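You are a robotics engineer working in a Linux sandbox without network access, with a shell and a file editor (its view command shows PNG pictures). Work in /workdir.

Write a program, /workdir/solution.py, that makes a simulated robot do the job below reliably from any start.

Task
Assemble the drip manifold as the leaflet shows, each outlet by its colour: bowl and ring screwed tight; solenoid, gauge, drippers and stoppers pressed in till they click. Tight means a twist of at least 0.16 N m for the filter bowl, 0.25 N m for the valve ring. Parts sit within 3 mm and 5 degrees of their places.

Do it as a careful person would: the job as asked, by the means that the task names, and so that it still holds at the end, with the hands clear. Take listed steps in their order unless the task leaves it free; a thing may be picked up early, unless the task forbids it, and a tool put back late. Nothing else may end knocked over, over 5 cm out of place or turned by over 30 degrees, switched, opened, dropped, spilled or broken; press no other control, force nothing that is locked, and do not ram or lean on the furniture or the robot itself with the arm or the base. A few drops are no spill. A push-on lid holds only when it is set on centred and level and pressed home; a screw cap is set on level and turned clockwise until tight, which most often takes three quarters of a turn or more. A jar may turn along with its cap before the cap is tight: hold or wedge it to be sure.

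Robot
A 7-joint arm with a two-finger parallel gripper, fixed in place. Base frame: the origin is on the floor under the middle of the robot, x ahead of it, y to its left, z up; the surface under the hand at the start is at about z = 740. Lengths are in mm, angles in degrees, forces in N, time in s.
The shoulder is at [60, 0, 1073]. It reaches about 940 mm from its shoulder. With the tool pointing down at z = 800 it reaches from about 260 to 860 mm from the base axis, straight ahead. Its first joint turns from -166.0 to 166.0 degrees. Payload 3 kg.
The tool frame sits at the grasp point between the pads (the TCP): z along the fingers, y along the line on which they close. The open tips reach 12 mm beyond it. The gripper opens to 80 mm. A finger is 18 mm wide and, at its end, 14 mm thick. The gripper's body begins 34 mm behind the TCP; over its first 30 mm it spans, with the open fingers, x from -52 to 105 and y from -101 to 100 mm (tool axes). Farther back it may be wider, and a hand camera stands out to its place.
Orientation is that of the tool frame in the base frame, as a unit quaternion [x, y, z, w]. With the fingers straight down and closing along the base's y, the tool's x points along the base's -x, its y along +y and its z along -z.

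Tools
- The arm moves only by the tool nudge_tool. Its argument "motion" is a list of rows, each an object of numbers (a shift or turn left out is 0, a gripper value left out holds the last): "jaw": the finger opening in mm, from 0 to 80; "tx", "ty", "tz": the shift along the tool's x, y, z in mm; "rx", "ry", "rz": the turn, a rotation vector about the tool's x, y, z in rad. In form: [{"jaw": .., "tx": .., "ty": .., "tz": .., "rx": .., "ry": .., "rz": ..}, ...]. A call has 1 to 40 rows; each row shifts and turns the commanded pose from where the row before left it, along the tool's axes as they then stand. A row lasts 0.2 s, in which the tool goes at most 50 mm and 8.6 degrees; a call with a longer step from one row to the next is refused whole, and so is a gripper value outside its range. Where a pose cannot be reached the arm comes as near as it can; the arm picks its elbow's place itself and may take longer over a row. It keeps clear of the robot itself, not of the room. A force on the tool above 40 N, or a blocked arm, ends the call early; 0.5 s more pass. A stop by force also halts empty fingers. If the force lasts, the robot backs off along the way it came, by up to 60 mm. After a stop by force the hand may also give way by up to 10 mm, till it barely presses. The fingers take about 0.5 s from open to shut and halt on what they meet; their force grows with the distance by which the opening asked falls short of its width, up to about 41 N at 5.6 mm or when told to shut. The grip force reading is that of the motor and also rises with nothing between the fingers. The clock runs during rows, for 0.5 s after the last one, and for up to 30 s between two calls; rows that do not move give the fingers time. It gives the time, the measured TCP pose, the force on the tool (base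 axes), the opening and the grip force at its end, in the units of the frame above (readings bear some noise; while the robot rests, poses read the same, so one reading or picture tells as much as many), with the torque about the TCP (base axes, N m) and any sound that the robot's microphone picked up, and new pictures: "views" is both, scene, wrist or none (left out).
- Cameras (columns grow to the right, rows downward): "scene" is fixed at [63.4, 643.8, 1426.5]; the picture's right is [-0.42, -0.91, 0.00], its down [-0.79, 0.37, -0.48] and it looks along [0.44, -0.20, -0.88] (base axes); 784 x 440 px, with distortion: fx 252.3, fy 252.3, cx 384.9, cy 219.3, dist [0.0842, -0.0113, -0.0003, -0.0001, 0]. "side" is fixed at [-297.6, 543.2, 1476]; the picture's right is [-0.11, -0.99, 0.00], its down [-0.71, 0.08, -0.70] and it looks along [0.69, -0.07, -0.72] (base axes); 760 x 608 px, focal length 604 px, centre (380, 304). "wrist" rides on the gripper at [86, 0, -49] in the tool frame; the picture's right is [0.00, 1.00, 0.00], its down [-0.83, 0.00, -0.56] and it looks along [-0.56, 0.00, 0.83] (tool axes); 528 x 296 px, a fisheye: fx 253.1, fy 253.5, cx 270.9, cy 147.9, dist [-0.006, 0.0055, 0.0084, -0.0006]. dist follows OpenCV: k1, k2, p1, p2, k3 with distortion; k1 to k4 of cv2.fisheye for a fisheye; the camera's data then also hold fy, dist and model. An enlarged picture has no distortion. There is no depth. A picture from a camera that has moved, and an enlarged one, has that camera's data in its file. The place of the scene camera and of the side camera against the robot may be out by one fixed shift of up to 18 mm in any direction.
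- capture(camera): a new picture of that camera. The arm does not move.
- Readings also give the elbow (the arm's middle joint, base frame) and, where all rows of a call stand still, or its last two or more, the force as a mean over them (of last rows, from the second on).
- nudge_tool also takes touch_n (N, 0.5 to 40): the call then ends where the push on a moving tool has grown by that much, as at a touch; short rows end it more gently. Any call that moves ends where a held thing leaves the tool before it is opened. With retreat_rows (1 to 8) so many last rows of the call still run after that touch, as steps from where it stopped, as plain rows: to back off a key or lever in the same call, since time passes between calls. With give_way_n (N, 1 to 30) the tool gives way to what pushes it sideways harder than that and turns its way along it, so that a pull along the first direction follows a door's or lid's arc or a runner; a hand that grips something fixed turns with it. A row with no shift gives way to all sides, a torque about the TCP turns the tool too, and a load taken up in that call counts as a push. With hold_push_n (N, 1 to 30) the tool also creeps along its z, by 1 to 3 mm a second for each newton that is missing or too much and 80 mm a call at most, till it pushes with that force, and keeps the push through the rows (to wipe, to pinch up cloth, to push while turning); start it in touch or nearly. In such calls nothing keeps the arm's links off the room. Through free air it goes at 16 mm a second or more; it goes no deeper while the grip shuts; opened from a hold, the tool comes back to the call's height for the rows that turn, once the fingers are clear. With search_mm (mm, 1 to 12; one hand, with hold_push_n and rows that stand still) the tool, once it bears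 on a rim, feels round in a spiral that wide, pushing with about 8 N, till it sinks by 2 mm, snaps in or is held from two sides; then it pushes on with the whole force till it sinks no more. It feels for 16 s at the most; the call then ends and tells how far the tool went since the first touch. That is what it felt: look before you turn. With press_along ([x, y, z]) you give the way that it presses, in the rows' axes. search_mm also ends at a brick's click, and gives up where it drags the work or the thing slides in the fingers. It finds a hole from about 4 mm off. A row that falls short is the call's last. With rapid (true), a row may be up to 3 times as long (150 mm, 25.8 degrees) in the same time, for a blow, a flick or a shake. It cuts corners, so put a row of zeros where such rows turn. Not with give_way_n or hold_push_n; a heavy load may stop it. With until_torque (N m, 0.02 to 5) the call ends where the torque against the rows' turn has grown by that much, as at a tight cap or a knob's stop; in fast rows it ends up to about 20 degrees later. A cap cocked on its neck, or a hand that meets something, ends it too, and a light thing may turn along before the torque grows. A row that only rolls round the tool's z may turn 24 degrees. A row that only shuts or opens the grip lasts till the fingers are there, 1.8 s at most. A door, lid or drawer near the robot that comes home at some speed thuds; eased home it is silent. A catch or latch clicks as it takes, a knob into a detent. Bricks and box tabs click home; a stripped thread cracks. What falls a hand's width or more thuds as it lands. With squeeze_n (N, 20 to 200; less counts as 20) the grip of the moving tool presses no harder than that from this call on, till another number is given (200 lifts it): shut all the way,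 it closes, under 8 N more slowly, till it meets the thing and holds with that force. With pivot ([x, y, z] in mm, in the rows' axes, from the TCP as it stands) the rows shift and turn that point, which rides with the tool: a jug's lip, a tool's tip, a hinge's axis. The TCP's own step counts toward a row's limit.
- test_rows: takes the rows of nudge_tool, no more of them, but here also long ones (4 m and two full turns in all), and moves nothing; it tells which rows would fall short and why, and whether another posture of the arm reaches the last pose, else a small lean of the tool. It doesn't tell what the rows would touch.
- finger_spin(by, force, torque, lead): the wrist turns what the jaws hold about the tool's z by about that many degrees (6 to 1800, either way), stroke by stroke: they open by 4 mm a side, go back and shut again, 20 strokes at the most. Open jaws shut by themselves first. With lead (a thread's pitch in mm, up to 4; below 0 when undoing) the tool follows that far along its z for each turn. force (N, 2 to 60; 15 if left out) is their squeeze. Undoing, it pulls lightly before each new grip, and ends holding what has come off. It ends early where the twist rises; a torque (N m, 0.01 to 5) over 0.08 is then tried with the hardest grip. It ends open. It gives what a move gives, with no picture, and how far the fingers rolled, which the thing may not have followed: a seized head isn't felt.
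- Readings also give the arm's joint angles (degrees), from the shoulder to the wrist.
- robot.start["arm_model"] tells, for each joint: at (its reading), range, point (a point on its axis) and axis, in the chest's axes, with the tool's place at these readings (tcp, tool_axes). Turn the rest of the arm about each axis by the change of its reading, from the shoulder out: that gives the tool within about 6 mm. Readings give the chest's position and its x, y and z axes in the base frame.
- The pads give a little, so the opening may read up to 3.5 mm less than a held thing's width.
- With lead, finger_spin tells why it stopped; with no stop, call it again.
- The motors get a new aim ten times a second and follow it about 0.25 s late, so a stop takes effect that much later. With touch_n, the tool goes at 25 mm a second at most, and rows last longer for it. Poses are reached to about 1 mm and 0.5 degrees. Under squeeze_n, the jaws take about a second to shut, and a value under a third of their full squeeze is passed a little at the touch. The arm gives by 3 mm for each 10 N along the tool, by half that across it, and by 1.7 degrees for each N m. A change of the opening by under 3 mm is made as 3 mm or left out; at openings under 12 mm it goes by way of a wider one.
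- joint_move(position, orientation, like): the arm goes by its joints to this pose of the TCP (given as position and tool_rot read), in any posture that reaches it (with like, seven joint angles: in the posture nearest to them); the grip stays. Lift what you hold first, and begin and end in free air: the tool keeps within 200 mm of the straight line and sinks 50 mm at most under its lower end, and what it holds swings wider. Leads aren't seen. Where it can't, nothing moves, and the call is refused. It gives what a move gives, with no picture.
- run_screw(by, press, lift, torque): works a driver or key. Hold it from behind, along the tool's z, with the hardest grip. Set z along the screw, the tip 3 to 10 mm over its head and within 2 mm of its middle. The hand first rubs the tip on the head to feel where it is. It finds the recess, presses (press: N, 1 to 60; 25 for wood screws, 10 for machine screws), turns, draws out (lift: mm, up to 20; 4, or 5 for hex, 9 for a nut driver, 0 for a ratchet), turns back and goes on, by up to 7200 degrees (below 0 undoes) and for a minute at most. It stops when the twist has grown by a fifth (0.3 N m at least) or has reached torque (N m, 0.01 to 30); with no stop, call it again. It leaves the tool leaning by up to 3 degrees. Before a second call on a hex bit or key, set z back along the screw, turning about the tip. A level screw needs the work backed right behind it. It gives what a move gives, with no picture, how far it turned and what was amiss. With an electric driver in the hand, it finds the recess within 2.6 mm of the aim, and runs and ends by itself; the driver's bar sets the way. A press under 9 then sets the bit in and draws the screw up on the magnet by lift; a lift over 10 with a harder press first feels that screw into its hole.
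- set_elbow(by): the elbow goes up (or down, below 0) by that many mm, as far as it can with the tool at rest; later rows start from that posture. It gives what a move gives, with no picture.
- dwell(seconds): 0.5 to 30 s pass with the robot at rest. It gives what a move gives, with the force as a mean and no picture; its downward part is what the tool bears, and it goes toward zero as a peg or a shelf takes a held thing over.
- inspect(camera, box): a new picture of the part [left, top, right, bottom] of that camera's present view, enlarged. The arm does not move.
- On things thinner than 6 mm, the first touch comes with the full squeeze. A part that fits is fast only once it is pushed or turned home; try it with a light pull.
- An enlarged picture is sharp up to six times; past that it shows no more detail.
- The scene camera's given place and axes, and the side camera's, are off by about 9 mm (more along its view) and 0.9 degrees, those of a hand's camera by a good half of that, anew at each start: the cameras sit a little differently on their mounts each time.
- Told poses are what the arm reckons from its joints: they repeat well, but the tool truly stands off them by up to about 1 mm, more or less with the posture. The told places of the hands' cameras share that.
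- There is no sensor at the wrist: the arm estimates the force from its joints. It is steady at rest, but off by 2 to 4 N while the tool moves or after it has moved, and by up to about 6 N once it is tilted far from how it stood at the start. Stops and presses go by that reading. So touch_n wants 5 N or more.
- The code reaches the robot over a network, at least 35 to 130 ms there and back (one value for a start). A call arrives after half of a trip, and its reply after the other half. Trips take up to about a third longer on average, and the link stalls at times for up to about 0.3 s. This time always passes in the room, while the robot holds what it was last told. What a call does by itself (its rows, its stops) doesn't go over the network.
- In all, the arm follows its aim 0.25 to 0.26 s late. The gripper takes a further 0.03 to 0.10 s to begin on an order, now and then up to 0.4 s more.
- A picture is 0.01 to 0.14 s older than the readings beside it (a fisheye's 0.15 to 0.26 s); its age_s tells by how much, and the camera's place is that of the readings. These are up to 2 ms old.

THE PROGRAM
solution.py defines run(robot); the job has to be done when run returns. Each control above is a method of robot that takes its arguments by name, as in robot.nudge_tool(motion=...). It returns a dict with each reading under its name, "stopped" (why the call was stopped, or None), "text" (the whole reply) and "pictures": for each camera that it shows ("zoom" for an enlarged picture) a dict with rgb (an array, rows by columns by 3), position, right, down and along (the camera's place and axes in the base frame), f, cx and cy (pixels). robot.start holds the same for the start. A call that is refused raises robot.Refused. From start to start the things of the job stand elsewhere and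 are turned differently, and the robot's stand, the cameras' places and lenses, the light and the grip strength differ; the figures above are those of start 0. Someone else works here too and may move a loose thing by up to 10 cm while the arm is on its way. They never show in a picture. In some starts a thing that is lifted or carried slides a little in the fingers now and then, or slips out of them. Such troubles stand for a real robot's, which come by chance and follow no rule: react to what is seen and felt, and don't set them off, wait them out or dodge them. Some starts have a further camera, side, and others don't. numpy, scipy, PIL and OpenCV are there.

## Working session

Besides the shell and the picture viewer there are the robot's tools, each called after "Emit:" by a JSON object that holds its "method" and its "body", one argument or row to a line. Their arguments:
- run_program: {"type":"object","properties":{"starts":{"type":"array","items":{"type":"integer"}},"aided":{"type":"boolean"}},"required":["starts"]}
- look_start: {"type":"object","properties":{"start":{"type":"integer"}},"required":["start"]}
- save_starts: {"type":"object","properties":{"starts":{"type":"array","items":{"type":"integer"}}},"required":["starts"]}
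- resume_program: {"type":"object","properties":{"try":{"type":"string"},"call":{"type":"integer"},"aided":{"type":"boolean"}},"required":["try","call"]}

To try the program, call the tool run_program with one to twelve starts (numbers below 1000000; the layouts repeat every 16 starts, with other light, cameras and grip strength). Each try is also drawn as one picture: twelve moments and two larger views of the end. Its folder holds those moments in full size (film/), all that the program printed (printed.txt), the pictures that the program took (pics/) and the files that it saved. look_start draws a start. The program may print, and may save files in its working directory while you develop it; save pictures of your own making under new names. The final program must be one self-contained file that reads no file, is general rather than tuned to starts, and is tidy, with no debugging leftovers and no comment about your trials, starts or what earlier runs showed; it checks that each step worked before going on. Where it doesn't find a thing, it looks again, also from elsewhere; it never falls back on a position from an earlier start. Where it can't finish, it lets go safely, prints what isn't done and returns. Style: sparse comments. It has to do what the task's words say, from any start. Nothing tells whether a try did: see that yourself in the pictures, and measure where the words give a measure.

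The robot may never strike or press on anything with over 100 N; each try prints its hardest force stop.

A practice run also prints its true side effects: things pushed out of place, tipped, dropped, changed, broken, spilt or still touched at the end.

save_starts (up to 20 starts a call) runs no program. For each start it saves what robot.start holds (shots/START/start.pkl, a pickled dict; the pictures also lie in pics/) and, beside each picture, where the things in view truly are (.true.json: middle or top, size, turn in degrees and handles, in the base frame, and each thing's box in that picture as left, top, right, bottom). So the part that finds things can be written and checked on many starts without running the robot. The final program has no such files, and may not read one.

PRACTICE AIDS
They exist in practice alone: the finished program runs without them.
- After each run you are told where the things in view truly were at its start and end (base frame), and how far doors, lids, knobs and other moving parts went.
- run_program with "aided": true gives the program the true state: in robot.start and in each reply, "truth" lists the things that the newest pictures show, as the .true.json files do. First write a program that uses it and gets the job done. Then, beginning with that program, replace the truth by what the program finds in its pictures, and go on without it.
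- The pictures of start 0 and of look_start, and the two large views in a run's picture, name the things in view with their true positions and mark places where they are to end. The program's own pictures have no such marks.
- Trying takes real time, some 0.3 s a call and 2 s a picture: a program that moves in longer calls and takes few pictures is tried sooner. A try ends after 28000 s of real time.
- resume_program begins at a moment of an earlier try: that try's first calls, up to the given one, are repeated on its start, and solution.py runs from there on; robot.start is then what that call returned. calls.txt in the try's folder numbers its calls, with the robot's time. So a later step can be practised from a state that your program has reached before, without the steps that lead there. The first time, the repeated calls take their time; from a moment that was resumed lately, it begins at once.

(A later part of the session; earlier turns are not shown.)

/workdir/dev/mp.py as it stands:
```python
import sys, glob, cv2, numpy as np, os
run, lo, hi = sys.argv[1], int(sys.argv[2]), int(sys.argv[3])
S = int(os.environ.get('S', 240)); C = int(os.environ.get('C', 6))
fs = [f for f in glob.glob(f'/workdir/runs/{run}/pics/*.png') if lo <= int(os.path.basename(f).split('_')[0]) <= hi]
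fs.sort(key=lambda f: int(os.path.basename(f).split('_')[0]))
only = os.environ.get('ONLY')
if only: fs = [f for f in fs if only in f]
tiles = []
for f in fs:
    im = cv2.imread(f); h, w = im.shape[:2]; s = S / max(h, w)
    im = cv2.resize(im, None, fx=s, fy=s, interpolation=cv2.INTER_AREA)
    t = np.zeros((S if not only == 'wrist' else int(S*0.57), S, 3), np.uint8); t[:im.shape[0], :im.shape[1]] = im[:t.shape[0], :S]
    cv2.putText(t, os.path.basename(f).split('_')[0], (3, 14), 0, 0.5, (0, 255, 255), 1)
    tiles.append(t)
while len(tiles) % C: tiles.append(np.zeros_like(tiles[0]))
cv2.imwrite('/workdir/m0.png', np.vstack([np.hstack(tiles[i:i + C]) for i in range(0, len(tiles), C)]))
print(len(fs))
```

```bash
cd /workdir/dev; cat p7_look.py p8_job.py
```

```text
# ---------------------------------------------------------------- looking round

class Scout:
    """Finds out, with the hand camera, where things are."""

    def __init__(self, arm, bench, planner):
        self.arm, self.bench, self.planner = arm, bench, planner
        self.surveys = 0

    @property
    def front(self):
        """The heading from the manifold to the robot's side of it."""
        return self.bench.frame.yaw - 90

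    def look_at(self, point, *choices):
        for pose in self.planner.outlooks(point, *choices)[:2]:
            with suppress(Trouble):
                self.planner.travel(pose)
                return True
        return False

    def picture(self, point=None, size=None):
        """A view in which all but the loose parts is masked."""
        view = self.bench.mask(self.arm.picture(point, size))
        if self.arm.held:
            view.cover(self.arm.pose.carry(self.arm.held), 4)
        return view

    def find_manifold(self):
        kinematics = self.arm.kinematics
        ahead = bearing(self.arm.position - kinematics.shoulder)
        found = []
        for swing in (0, 30, -30, 60, -60):
            position = kinematics.shoulder * [1, 1, 0] + 470 * heading(ahead + swing) + (TABLE + 380) * UP
            rot = attitude(ahead + swing + 180, 18)
            pose = Pose(position, rot, joints=kinematics.postures(position[None], rot[None])[0][0])
            if self.bench.frame is None:
                self.arm.swing(pose)
                self.arm.nudge([row()])
            else:
                self.planner.travel(pose)
            found.append(spot_manifold(self.arm.picture()))
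            say('manifold', found[-1])  # DBG
            if found[-1][1] > 0.65 - 0.015 * len(self.bench.fitted):
                break
        frame, score = max(found, key=lambda spotted: spotted[1])
        if score < 0.35:
            raise Trouble("the manifold can't be found")
        return frame

    def read_leaflet(self):
        """Finds the leaflet and gives the outlets' colours."""
        bench = self.bench
        guess = bench.frame.nudged([-130, 210, 0])
        bench.leaflet = bench.frame.nudged([-130, 110, 0])
        for x, distance in ((-150, 420), (0, 380), (-60, 330), (-300, 420), (100, 420)):
            if self.look_at(bench.frame.world([x, 200, 80]), (distance, distance + 40), (-10, 0), [self.front]):
                leaflet, score = spot_leaflet(self.arm.picture(), guess)
                if score > 0.6:
                    bench.leaflet = leaflet
                    colours = read_plan(self.arm.picture(leaflet.world(sheet(PLAN_DOTS.mean(0))), 130), leaflet)
                    say('leaflet', bench.frame.local(leaflet.world(UP)), score, colours)  # DBG
                    if colours:
                        return colours
        raise Trouble("the leaflet can't be read")

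    def calibrate(self, spin):
        """Finds how the hand camera really sits, and its colour cast, from views of the outlets."""
        bench, views = self.bench, []
        for swing, pitch, distance in ((0, 30, 300), (0, 0, 200), (70, 22, 210), (-70, 22, 210)):
            middle = bench.frame.world(65 * UP)
            yaws = self.front + spin + swing * np.array([1, 0.8])
            if self.look_at(middle, distance + np.array([0, 30, 60]), (pitch, pitch - 8), yaws):
                views.append(self.arm.picture(middle, 210))
        bench.frame, self.arm.mount = fit_mount(views, bench.frame)
        top = views[0].project(bench.frame.world(grid((-70, 70), (-5, 5), 55, 5)))
        grey = np.median(views[0].sample(views[0].image, top), 0)
        self.arm.gain = self.arm.gain * grey.mean() / grey
        say('calibrated', bench.frame, self.arm.mount, self.arm.gain)  # DBG

    def close_up(self, part):
        return self.arm.picture(part.middle, 1.4 * max(part.kind.height, 2 * part.kind.radius) + 25)

    def port_view(self, ports, size):
        """An enlarged view of the ports in which the parts that may hide them are masked."""
        tops = self.bench.frame.world([port.top for port in ports])
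        view = self.arm.picture(tops.mean(0), size)
        farthest = np.linalg.norm((tops - view.eye)[:, :2], axis=1).max()
        shut = any(part.kind is BONNET for part in self.bench.fitted)
        for part in map(self.bench.placed, self.bench.fitted):
            behind = length((part.foot - view.eye)[:2]) > farthest + part.kind.radius
            if not (behind or shut and part.kind in (DIAPHRAGM, SPRING, BONNET, RING)):
                view.cover(part, 0.5)
        if self.arm.held:
            view.cover(self.arm.pose.carry(self.arm.held), 1.5)
        return view

    def realign(self):
        """Measures anew where the manifold stands, looking for it from afar if it has moved much."""
        bench = self.bench
        for attempt in range(3):
            if attempt:
                bench.frame = replace(self.find_manifold(), z=bench.frame.z)
            ports = [port for port in (GAUGE_PORT, *OUTLETS) if bench.is_open(port)]
            middle = bench.frame.world(np.mean([port.top for port in ports], 0))
            if self.look_at(middle, (230, 260), (25, 15, 5)):
                view = self.port_view(ports, 240)
                frame = match_ports(view, bench.frame, ports, 17, 10 if len(ports) > 2 else 1)[0]
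                frame, support = fit_rims(view, frame, ports, [3, 3, 1.5, 0.5])
                say('realign', bench.frame.local(frame.world(np.zeros(3))), frame.yaw - bench.frame.yaw, support, view.number)  # DBG
                shown = view.shows(view.project(frame.world([port.top for port in ports]))).sum()
                if support > 14 * max(shown, 0.6 * len(ports)):
                    bench.frame = replace(frame, z=bench.frame.z)
                    return
        raise Trouble("the manifold's ports can't be made out")

    def in_view(self, part, pose):
        """The share of a loose part that the manifold and the leaflet don't hide from that pose."""
        camera = self.bench.mask(self.arm.camera(pose))
        return camera.shows(camera.project(part.skin), 4).mean()

    def vantage(self, part, hover, in_doubt):
        """The pose from which to measure a part: `hover`, or a steeper one if the part is hidden or in doubt."""
        if self.in_view(part, hover) > 0.8 and not in_doubt:
            return hover
        poses = self.planner.outlooks(part.middle, (200, 240))[:16]
        return min(poses, key=lambda pose: pose.cost - 40 * self.in_view(part, pose), default=hover)

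    def study(self, place):
        return self.bench.learn(self.picture(place, 125), place)

    def scan(self, but=None):
        """Brings what is known of the loose things up to date with what the camera sees now."""
        view = self.picture()
        self.bench.note_racks(view)
        for place in self.bench.doubts(view):
            if but is None or length(place - but) > 1:
                self.study(place)

    def survey(self):
        """Looks over the whole bench, each time from other places."""
        self.bench.blemishes = []
        shift, spin = ((0, 0), (130, 40), (-65, -40))[self.surveys % 3]
        self.surveys += 1
        stations = [(x, -120) for x in (-470, -210, 50, 310)] + [(x, 130) for x in (310, 50, -210, -470)]
        for x, y in stations:
            point = self.bench.frame.world([x + shift, y, 0])
            if self.look_at(point, (340, 380, 420), (30, 20, 10, 0), self.front + spin + np.array([0, -20, 20])):
                self.scan()
        say('survey', len(self.bench.loose), 't', self.arm.reply['time'])  # DBG

    def find(self, kind):
        """The surest finds of that kind, the best first. The longer it is missed, the poorer a likeness will do."""
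        for attempt in range(5):
            parts = sorted((part for part in self.bench.loose if part.kind is kind), key=lambda part: -part.score)
            if parts:
                self.bench.missed = None
                return [part for part in parts if part.score > parts[0].score - 0.2]
            self.bench.missed = kind if attempt > 1 else None
            self.survey()
        raise Hopeless(f"no {kind.name} can be found")

    def search(self, point):
        """Looks round a place from two sides."""
        self.bench.blemishes = []
        for side in (0, 180):
            yaws = self.front + side + np.arange(-60, 61, 30)
            if self.look_at(np.array([*point[:2], TABLE]), (300, 340), (30, 20, 10, 0), yaws):
                self.scan()


# ---------------------------------------------------------------- doing the job

class Fitter:
    def __init__(self, robot):
        self.arm, self.bench = Arm(robot), Bench()
        self.planner = Handler(self.arm, self.bench)
        self.scout = Scout(self.arm, self.bench, self.planner)
        self.grasp = self.imprint = None
        self.seated = self.tight = False
        self.fumbles = self.misses = self.clicks = self.turned = 0

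    def prepare(self):
        """Gets to know the bench and gives the steps of the job."""
        for spin in (0, 25, -25):
            with suppress(Trouble):
                self.bench.frame = self.scout.find_manifold()
                colours = self.scout.read_leaflet()
                self.scout.calibrate(spin)
                self.scout.survey()
                fittings = [Step(FITTINGS[colour], port, 55, "press") for colour, port in zip(colours, OUTLETS)]
                return FIRST_STEPS + fittings
        raise Hopeless("the manifold or its leaflet can't be made out")

    # -- taking parts

    def fetch(self, step):
        """Takes a part for the step, or lays one out afresh if none can go straight to its place."""
        parts = self.scout.find(step.kind)
        self.fumbles += 1
        if (self.fumbles % 4 == 0 or parts[0].score < 0.5) and (grasp := self.planner.wide_grasp(parts[0])):
            self.pull_out(parts[0], grasp)
            return self.park()
        for part in parts:
            grasp = self.planner.direct_grasp(part, step)
            if grasp:
                return self.pick(part, grasp)
        options = [(part, grasp) for part in parts if (grasp := self.planner.any_grasp(part))]
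        if not options and self.fumbles % 4 == 2:
            options = self.last_resorts(parts[0])
        if not options:
            self.bench.loose = [part for part in self.bench.loose if part not in parts]
            self.scout.search(parts[0].middle)
            raise Trouble(f"the {step.kind.name} lies where the hand can't take it")
        self.pick(*min(options, key=lambda option: option[1].pose.cost))
        self.park()

    def last_resorts(self, wanted):
        """Ways to get a part that the hand can't take, or one that hems it in, to an open place."""
        parts = [part for part in self.bench.loose if length(part.middle - wanted.middle) < 80]
        return [(part, grasp) for part in parts
                if (grasp := self.planner.any_grasp(part) or self.planner.tip_grasp(part))]

    def pick(self, part, grasp):
        arm, bench = self.arm, self.bench
        say(' pick', part.kind.name, bench.frame.local(part.middle), 'tilt %.0f pitch %.0f cost %.1f' % (part.tilt, np.degrees(np.arcsin(grasp.pose.rot[2, 0])), grasp.pose.cost), 't', arm.reply['time'])  # DBG
        arm.jaws(grasp.opening)
        hover = grasp.pose.raised(HOVER)
        vantage = self.scout.vantage(part, hover, self.fumbles > 2 and self.fumbles % 2 == 1)
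        self.planner.travel(vantage)
        self.scout.scan(but=part.middle)
        noted = self.scout.study(part.middle)
        seen = noted and noted.facing(part.axis)
        if not (seen and seen.kind is part.kind and length(seen.middle - part.middle) < 8
                and angle_between(seen.axis, part.axis) < 15):
            if not bench.has(part.kind, part.middle, 130):
                self.planner.shunned.append(vantage)
                self.scout.search(part.middle)
            raise Trouble(f"the {part.kind.name} isn't where it was")
        spin = turn(np.radians(wrap(bearing(seen.axis) - bearing(part.axis))) * UP * (15 < part.tilt < 165))
        pose = Pose(seen.middle + spin @ (grasp.pose.position - part.middle), spin @ grasp.pose.rot)
        solid = hand(grasp.opening)
        pose.position[2] += max(0, seen.lowest + FLOOR_GAP - solid.lowest(pose.position, pose.rot))
        if solid.gap(pose.position, pose.rot, near(bench.obstacles(noted), pose.position)) < grasp.margin - 1.5:
            raise Trouble(f"something is in the way of the {part.kind.name}")
        if vantage is not hover:
            self.planner.travel(replace(pose, joints=hover.joints).raised(HOVER))
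        say('  seen', seen.middle - part.middle, '%.1f' % angle_between(seen.axis, part.axis))  # DBG
        self.grip(seen, replace(grasp, pose=pose))
        bench.loose.remove(noted)

    def pull_out(self, part, grasp):
        """Takes a part that seems to lean on something, so that it can be put down flat."""
        say(' PULL OUT', part.kind.name, self.bench.frame.local(part.middle), 'tilt %.0f score %.2f' % (part.tilt, part.score))  # DBG
        self.arm.jaws(grasp.opening)
        self.planner.travel(grasp.pose.raised(HOVER))
        self.bench.loose.remove(part)
        self.grip(part, grasp)

    def grip(self, part, grasp):
        """Comes down on the part, shuts the fingers on it and notes how it looks in them."""
        arm = self.arm
        self.grasp, self.misses = grasp, 0
        arm.descend(grasp.pose)
        arm.jaws(0, squeeze_n=grasp.squeeze)
        if not self.holding():
            raise Trouble(f"the fingers didn't close on the {part.kind.name}")
        held, self.fumbles = grasp.settled(arm.pose.relative(part)), 0
        arm.held, self.imprint = held, Imprint(self.scout.close_up(arm.pose.carry(held)), arm.pose, held)
        say('  in hand', held.foot, 'w %.1f' % arm.opening, _n[0] - 1)  # DBG

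    def holding(self):
        return -4.8 < self.arm.opening - self.grasp.width < 2 + self.grasp.slack

    def let_go(self, room):
        self.arm.jaws(max(self.grasp.width, self.arm.opening) + room)
        self.arm.held = None

    def park(self):
        arm = self.arm
        for _ in range(3):
            pose = self.planner.parking(self.grasp)
            self.planner.carry(pose.raised(HOVER))
            self.scout.scan()
            obstacles = near(self.bench.obstacles(), pose.position)
            if hand(self.grasp.opening, arm.held).gap(pose.position, pose.rot, obstacles) > 3:
                break
        else:
            raise Trouble("things keep getting in the way")
        arm.descend(pose.raised(20 if self.grasp.slack else 8))
        self.sink(pose, 5)
        part = arm.pose.carry(arm.held)
        self.let_go(13)
        arm.glide(arm.pose.raised(HOVER), 20, rest=1)
        say('  parked', self.bench.frame.local(part.middle), 'tilt %.0f' % part.tilt)  # DBG
        if arm.rot[2, 0] < -0.3:
            self.scout.look_at(part.middle, (220, 260))
< truncated lines 300-314 >
...read + 30)
        frame = match_ports(view, bench.frame, ports, 6, 0)[0]
        frame, support = fit_rims(view, frame, ports, [2, 2, 0.3, 0.1])
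        say('  port', bench.frame.local(frame.world(own.top)) - own.top, support, len(ports), view.number)  # DBG
        if support < 12:
            self.planner.shunned.append(self.arm.pose)
            self.scout.realign()
            raise Trouble("the port isn't where it was")
        if own is not SOCKET:
            bench.frame = replace(frame, z=bench.frame.z)
        return frame

    def aim(self, step, goal):
        """Hovers over the port, measures it and the held part, and gives the pose at which the part is in."""
        arm, bench = self.arm, self.bench
        height = bench.frame.local(goal.carry(arm.held).foot)[2]
        top = bench.frame.world(SOCKET.top if step.kind is RING else step.port.top)
        for clearance in range(50, 111, 10):
            hover = goal.raised(top[2] - bench.frame.z - height + clearance)
            camera = arm.camera(hover)
            if camera.shows(camera.project(top), 28):
                break
        self.planner.carry(hover)
        arm.held = self.imprint.follow(self.scout.close_up(arm.pose.carry(self.imprint.held)), arm.pose)
        frame = self.sight_port(step)
        rot = attitude(bearing(goal.rot[:, 0]), upright_pitch(arm.held))
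        say('  aim yaw %.0f cost %.1f lift %.0f' % (wrap(bearing(rot[:, 0]) - frame.yaw), goal.cost, height - step.seat), np.degrees(arm.joints).round())  # DBG
        goal = Pose(frame.world(step.port.at(height)) - rot @ arm.held.foot, rot)
        if hand(self.grasp.width + 5).gap(goal.position, goal.rot, near(bench.obstacles(), goal.position)) < -1:
            raise Trouble("the hand doesn't fit as it was meant to")
        return goal

    def sink(self, goal, limit, rest=None):
        """Goes down by small steps till it is at `goal`, pushes with `limit` or a click is heard, then eases off.

        Gives how far above `goal` the hand has stayed.
        """
        arm, clicks = self.arm, self.arm.clicks
        rest = arm.weigh() if rest is None else rest
        give = arm.rot @ (GIVE * (UP @ arm.rot))
        for _ in range(60):
            load, left = arm.force - rest, arm.position[2] - goal.position[2]
            if left < 0.4 or load[2] > limit or length(arm.force) > 33 or arm.clicks > clicks:
                break
            if load[2] < 3 and limit < 15:
                arm.weigh((goal.position - arm.position) * [0.7, 0.7, 0] - min(left, 3) * UP)
            else:
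                aside = load * [1, 1, 0]
                arm.weigh(0.1 * unit(aside) * max(0, length(aside) - 4) - (4.5 if load[2] < 17 else 3) * give)
            say('     sink %.1f' % (arm.position[2] - goal.position[2]), (arm.position - goal.position)[:2], arm.force - rest, arm.reply.get('heard', '')) if (arm.force - rest)[2] > 3 or left < 4 else None  # DBG
        left, push = arm.position[2] - goal.position[2], (arm.force - rest)[2]
        if push > 3:
            arm.weigh((push - 1) * give)
        return left

    def enter(self, step, goal):
        """Lowers the held part into its port, feeling for the way if it bears on a rim; gives the force at rest."""
        arm, short = self.arm, {"drop": 4.0, "press": 6.0, "screw": 10.5}[step.way]
        top = max([step.port.top[2]] + [part.at(part.kind.height)[2] for part in self.bench.fitted
                                        if length((part.foot - step.port.top)[:2]) < 1])
        arm.descend(goal.raised(top + 5 - self.bench.frame.local(goal.carry(arm.held).foot)[2]))
        rest = arm.weigh()
        left = self.sink(goal, 8, rest)
        if left > short:
            say('  SEARCH %.1f' % left)  # DBG
            arm.nudge([row()] * 2, hold_push_n=9, search_mm=5, press_along=(-UP @ arm.rot).tolist())
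            left = arm.position[2] - goal.position[2]
            say('   found', arm.position - goal.position, (arm.position - goal.position) @ Frame(0, 0, bearing(arm.rot[:, 0])).axes)  # DBG
            arm.weigh(1.5 * UP)
        if left > short or not self.holding():
            self.misses += 1
            raise Trouble(f"the {step.kind.name} doesn't go in")
        return rest

    def free_sweep(self, centre):
        """How far the hand can turn back, and then on, round a port without meeting anything."""
        arm, obstacles = self.arm, near(self.bench.obstacles(), centre)
        solid, yaw = hand(self.grasp.width + 7), bearing(arm.rot[:, 0])
        spare = np.degrees([arm.joints[6] - arm.kinematics.low[6], arm.kinematics.high[6] - arm.joints[6]]) - 12
        angles = np.arange(-int(spare[0]), spare[1], 5)
        free = {angle: solid.gap(centre - 2 * UP, attitude(yaw - angle), obstacles) > 1 for angle in angles}
        runs = [list(run) for clear, run in itertools.groupby(angles, key=free.get) if clear]
        if not runs:
            raise Trouble("there is no room to turn the hand")
        run = min(runs, key=lambda run: max(run[0], -run[-1], 0))
        return run[0], min(run[-1] - 10, run[0] + 250)

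    def twist(self, centre, degrees, pace, **options):
        """Turns the held part clockwise round its port, following the thread; tells whether the twist stopped it."""
        arm = self.arm
        count, yaw = int(np.ceil(degrees / pace)), bearing(arm.rot[:, 0])
        stroke = row(-UP @ arm.rot * LEAD * degrees / count / 360, -UP @ arm.rot * np.radians(degrees / count))
        stopped = arm.nudge([stroke] * count, pivot=((centre - arm.position) * [1, 1, 0] @ arm.rot).tolist(), **options)
        self.turned += (yaw - bearing(arm.rot[:, 0]) + 20) % 360 - 20
        if stopped and "torque" not in stopped:
            raise Trouble(f"the turning was stopped: {stopped}")
        return bool(stopped)

    def is_tight(self, step, centre):
        """Turns on by small steps till the twist is well beyond what the step asks, if it gets there."""
        twists = []
        for _ in range(6):
            self.twist(centre, 2.5, 2.5)
            twists.append(self.arm.reply["moment"][2])
            if len(twists) > 1 and np.mean(twists[-2:]) > step.twist + 0.29:
                say('   twists', twists)  # DBG
                return True
        say('   twists?', twists)  # DBG
        return np.mean(twists) > step.twist + 0.15

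    def regrip(self, pose):
        """Opens the fingers, turns the hand back to `pose` and shuts them again."""
        arm = self.arm
        back = (bearing(pose.rot[:, 0]) - bearing(arm.rot[:, 0]) + 40) % 360 - 40
        count = int(abs(back) / 22) + 1
        arm.jaws(self.grasp.width + 7)
        arm.nudge([row(spin=UP @ arm.rot * np.radians(back) / count)] * count)
        arm.glide(pose)
        arm.jaws(0)
        if not self.holding():
            raise Trouble("the part has left its thread")

    def screw(self, step, centre):
        """Turns the held part, stroke by stroke, till it is tight; the strokes are short at the thread's end."""
        arm = self.arm
        first, last = self.free_sweep(centre)
        start, at = attitude(bearing(arm.rot[:, 0]) - first), 0.0
        say('  screw from %.1f' % (arm.position[2] - centre[2]), first, last)  # DBG
        for _ in range(60):
            stroke = min(last - at, max(THREAD + 30 - self.turned, 45))
            if stroke > 10:
                stopped = self.twist(centre, stroke, 7.5, until_torque=0.5)
                say('   turned %.0f left %.1f' % (self.turned, arm.position[2] - centre[2]), stopped, arm.force, arm.reply['moment'][2], arm.opening)  # DBG
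                if (stopped or self.turned > THREAD) and self.is_tight(step, centre):
                    if self.turned < THREAD / 2:
                        raise Hopeless(f"the {step.kind.name} jams on its thread")
                    return
                if self.turned > 2 * THREAD:
                    break
            self.regrip(Pose(np.array([*centre[:2], arm.position[2]]), start))
            at = first
        raise Hopeless(f"the {step.kind.name} doesn't get tight")

    def insert(self, step):
        """Carries the held part to its port and puts it in."""
        arm = self.arm
        usable = (arm.held.kind is step.kind and working_pitches(self.grasp.pose.carry(arm.held))
                  and abs(arm.held.axis[1]) < 0.5 and self.misses < 2 and not self.grasp.slack)
        options = usable and self.planner.placings(step, arm.held, self.bench.obstacles())
        if not options:
            return self.park()
        goal = self.aim(step, options[0])
        self.clicks, self.turned = arm.clicks, 0
        rest = self.enter(step, goal)
        self.seated = True
        if step.way == "screw":
            arm.weigh(-1.5 * UP)
            self.screw(step, goal.carry(arm.held).foot * [1, 1, 0] + goal.position[2] * UP)
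            self.tight = True
        elif step.way == "press" and arm.clicks == self.clicks:
            self.sink(goal.raised(-4), 29, rest)
        self.withdraw()

    def withdraw(self):
        arm = self.arm
        self.let_go(5)
        arm.glide(arm.pose.raised(20), 10)
        arm.glide(arm.pose.raised(70 if arm.rot[2, 0] < -0.4 else 40), rest=1)

    # -- checking and mending

    def tamp(self, step):
        """Presses a part home from above with the fingertips."""
        arm, bench = self.arm, self.bench
        shoulder = max(height for radius, height in step.kind.profile if radius > 4.5)
        tips = bench.frame.world(step.port.at(step.seat + shoulder))
        arm.jaws(7)
        poses = [Pose(tips + 12 * UP, attitude(yaw)) for yaw in range(0, 360, 15)]
        for pose in self.planner.workable(poses, hand(7), bench.obstacles(), 2, HOVER)[:1]:
            self.planner.travel(pose.raised(HOVER))
            arm.descend(pose.raised(12))
            rest = arm.weigh()
            self.sink(pose.raised(-3), 8, rest)
            say('  TAMP', self.sink(pose.raised(-3), 31, rest))  # DBG
            arm.glide(pose.raised(HOVER), 20, rest=1)

    def retake(self, step, part):
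        """Takes hold again of a part that is at its port but not home, to screw it on or to lay it out afresh."""
        arm, obstacles = self.arm, self.bench.obstacles()
        grasp = next((grasp for pitch in working_pitches(part)
                      for grasp in self.planner.working_grasps(part, pitch, obstacles)), None)
        if grasp is None:
            raise Hopeless(f"the {step.kind.name} sits badly and can't be taken again")
        say('  RETAKE', step.kind.name)  # DBG
        arm.jaws(grasp.opening)
        self.planner.travel(grasp.pose.raised(HOVER))
        self.grip(part, grasp)
        if step.way == "screw":
            self.screw(step, arm.position - max(0, part.foot[2] - self.bench.placed(step.home).foot[2]) * UP)
            self.tight = True
            self.withdraw()
        else:
            self.seated, self.misses = False, 2
            arm.glide(arm.pose.raised(HOVER), 10)

    def at_port(self, step):
        """The step's part as the camera sees it at its port, or None if it isn't seen there from several sides."""
        for side in (None, 50, -50):
            if side is not None:
                self.scout.realign()
            home = self.bench.placed(step.home)
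            if side is None or self.scout.look_at(home.middle, (200, 240), (10, 0, 20), [self.scout.front + side]):
                view = self.scout.close_up(home)
                seen = fit_part(view, home, np.eye(3), [0.7, 0.7, 3, 2, 2, 0.1], home.foot, 3.0)
                say('  home?', seen.foot - home.foot, 'tilt %.1f score %.2f agree %.2f' % (seen.tilt, seen.score, Patch(view, step.kind, seen.middle).agreement(seen)), view.number)  # DBG
                if min(seen.score, Patch(view, step.kind, seen.middle).agreement(seen)) > 0.3:
                    return seen
        return None

    def confirm(self, step):
        """Tells whether the part that has been put in is home and fast; if not, it is seen to."""
        if self.arm.clicks > self.clicks if step.way == "press" else self.tight:
            return True
        seen, home = self.at_port(step), self.bench.placed(step.home)
        if seen is None:
            self.seated = False
            self.scout.search(home.foot)
        elif step.way == "press" and self.misses < 2:
            self.misses += 1
            self.tamp(step)
        elif step.way == "drop" and seen.foot[2] - home.foot[2] < 4.5 and seen.tilt < 12:
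            return True
        else:
            self.retake(step, seen)
        return False

    def recover(self):
        """Gets the hand clear, and looks for a part that has left it."""
        arm = self.arm
        self.planner.shunned.append(self.planner.goal)
        arm.nudge([row()] * 3)
        lost = arm.held is not None and not self.holding()
        place = arm.position
        if arm.held is None or lost or self.seated:
            arm.held = None
            arm.jaws(max(arm.opening, self.grasp.width if self.grasp else 0) + 6)
        if arm.position[2] < TABLE + 170:
            arm.line(arm.pose.raised(HOVER), 20, rest=1)
        if lost and not self.seated:
            say('  LOST at', self.bench.frame.local(place))  # DBG
            self.scout.search(place)

    def do(self, step):
        say('==', step.kind.name, 't', self.arm.reply['time'])  # DBG
        self.seated = self.tight = False
        self.planner.shunned, reason = [], "it never came home"
        for _ in range(24):
            try:
                if self.seated:
                    if self.confirm(step):
                        break
                elif self.arm.held is None:
                    self.fetch(step)
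                else:
                    self.insert(step)
            except Trouble as trouble:
                say('  TROUBLE', trouble, 't', self.arm.reply['time'])  # DBG
                reason = str(trouble)
                with suppress(Trouble):
                    self.recover()
        else:
            raise Hopeless(f"the {step.kind.name} couldn't be fitted ({reason})")
        self.bench.fitted.append(step.home)
        if step.way == "screw":
            with suppress(Trouble):
                self.scout.realign()

    def retire(self):
        """Lets go safely of what the hand still holds and takes the hand up, clear of everything."""
        arm = self.arm
        with suppress(Trouble):
            if arm.held and self.seated:
                self.withdraw()
            elif arm.held:
                self.park()
        with suppress(Trouble):
            arm.line(arm.pose.raised(max(0, TABLE + 260 - arm.position[2])))


def run(robot):
    fitter, steps = Fitter(robot), list(FIRST_STEPS)
    try:
        steps = fitter.prepare()
        while steps:
            fitter.do(steps[0])
            steps.pop(0)
    except Hopeless as reason:
        print(f"Stopped, as {reason}. Not fitted: {', '.join(step.kind.name for step in steps)}.")
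    fitter.retire()
```

View /workdir/runs/038_start289/film.png

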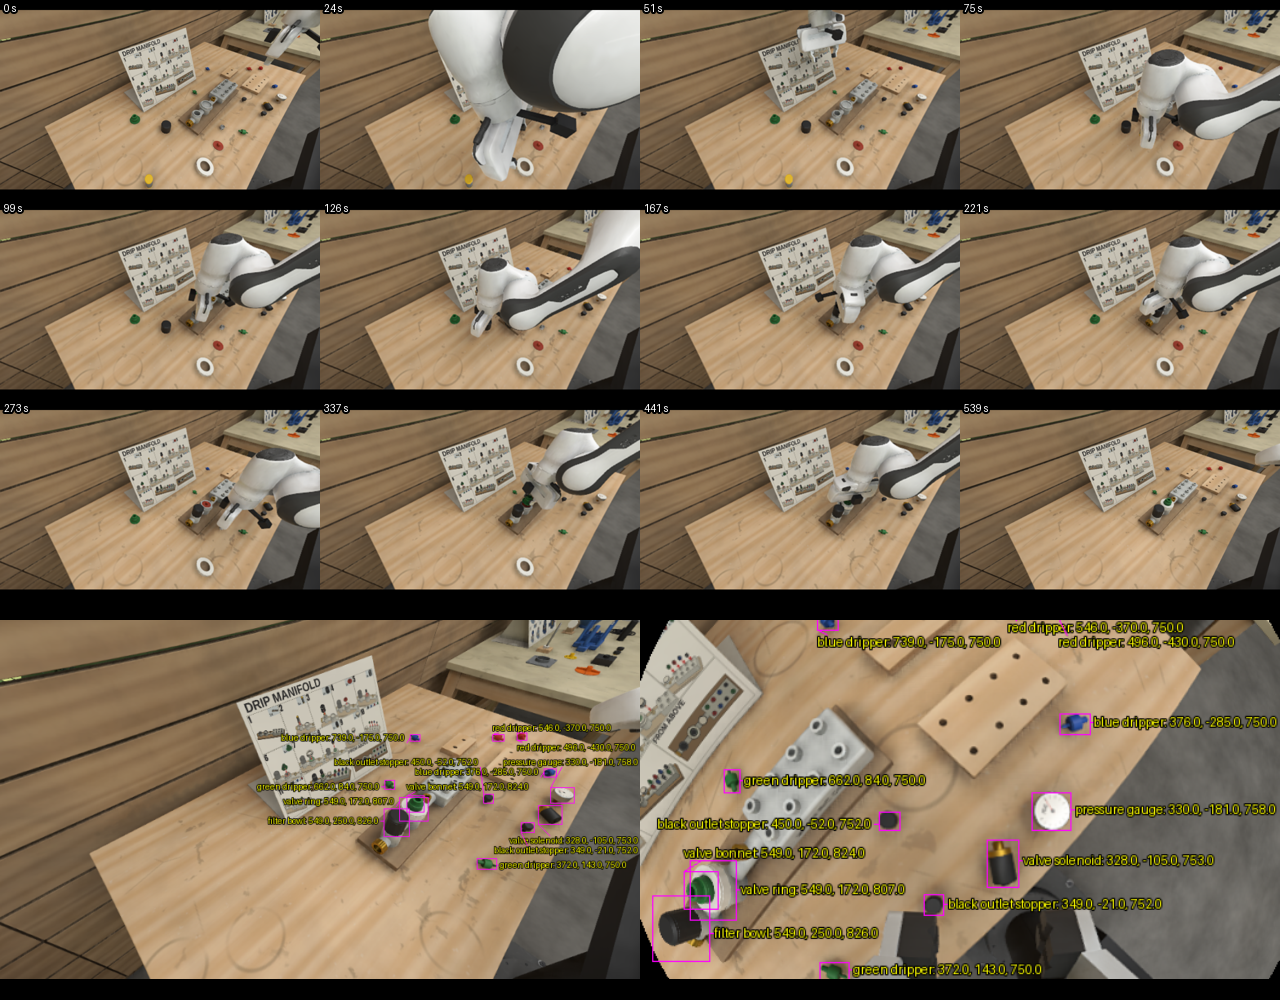

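```bash
cd /workdir/dev; export OMP_NUM_THREADS=1 OPENBLAS_NUM_THREADS=1; ls ../runs/038_start289/pics | grep png | sort -n | tail -12; S=420 C=3 python mp.py 038_start289 455 999; sed -n 295,316p <(cat p7_look.py p8_job.py)
```

```text
333_zoom.png
349_zoom.png
354_wrist.png
355_zoom.png
361_zoom.png
371_zoom.png
372_zoom.png
465_zoom.png
469_wrist.png
470_zoom.png
471_zoom.png
479_zoom.png
5
        self.let_go(13)
        arm.glide(arm.pose.raised(HOVER), 20, rest=1)
        say('  parked', self.bench.frame.local(part.middle), 'tilt %.0f' % part.tilt)  # DBG
        if arm.rot[2, 0] < -0.3:
            self.scout.look_at(part.middle, (220, 260))
        self.scout.study(part.middle)
        if not self.bench.has(part.kind, part.middle, 60):
            self.scout.search(part.middle)

    # -- putting them in

    def sight_port(self, step):
        """The manifold's frame as the step's port shows it from where the hand is now."""
        bench = self.bench
        own = SOCKET if step.kind is RING else step.port
        ports = [own] + [port for port in (VALVE, GAUGE_PORT, *OUTLETS) if own is not SOCKET and port is not own
                         and bench.is_open(port) and length(port.top - own.top) < (80 if step.kind is BOWL else 60)]
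        middle = bench.frame.world(np.mean([port.top for port in ports], 0))
        spread = max(length(bench.frame.world(port.top) - middle) + port.radius for port in ports)
        view = self.scout.port_view(ports, 2 * spread + 30)
        frame = match_ports(view, bench.frame, ports, 6, 0)[0]
        frame, support = fit_rims(view, frame, ports, [2, 2, 0.3, 0.1])
```

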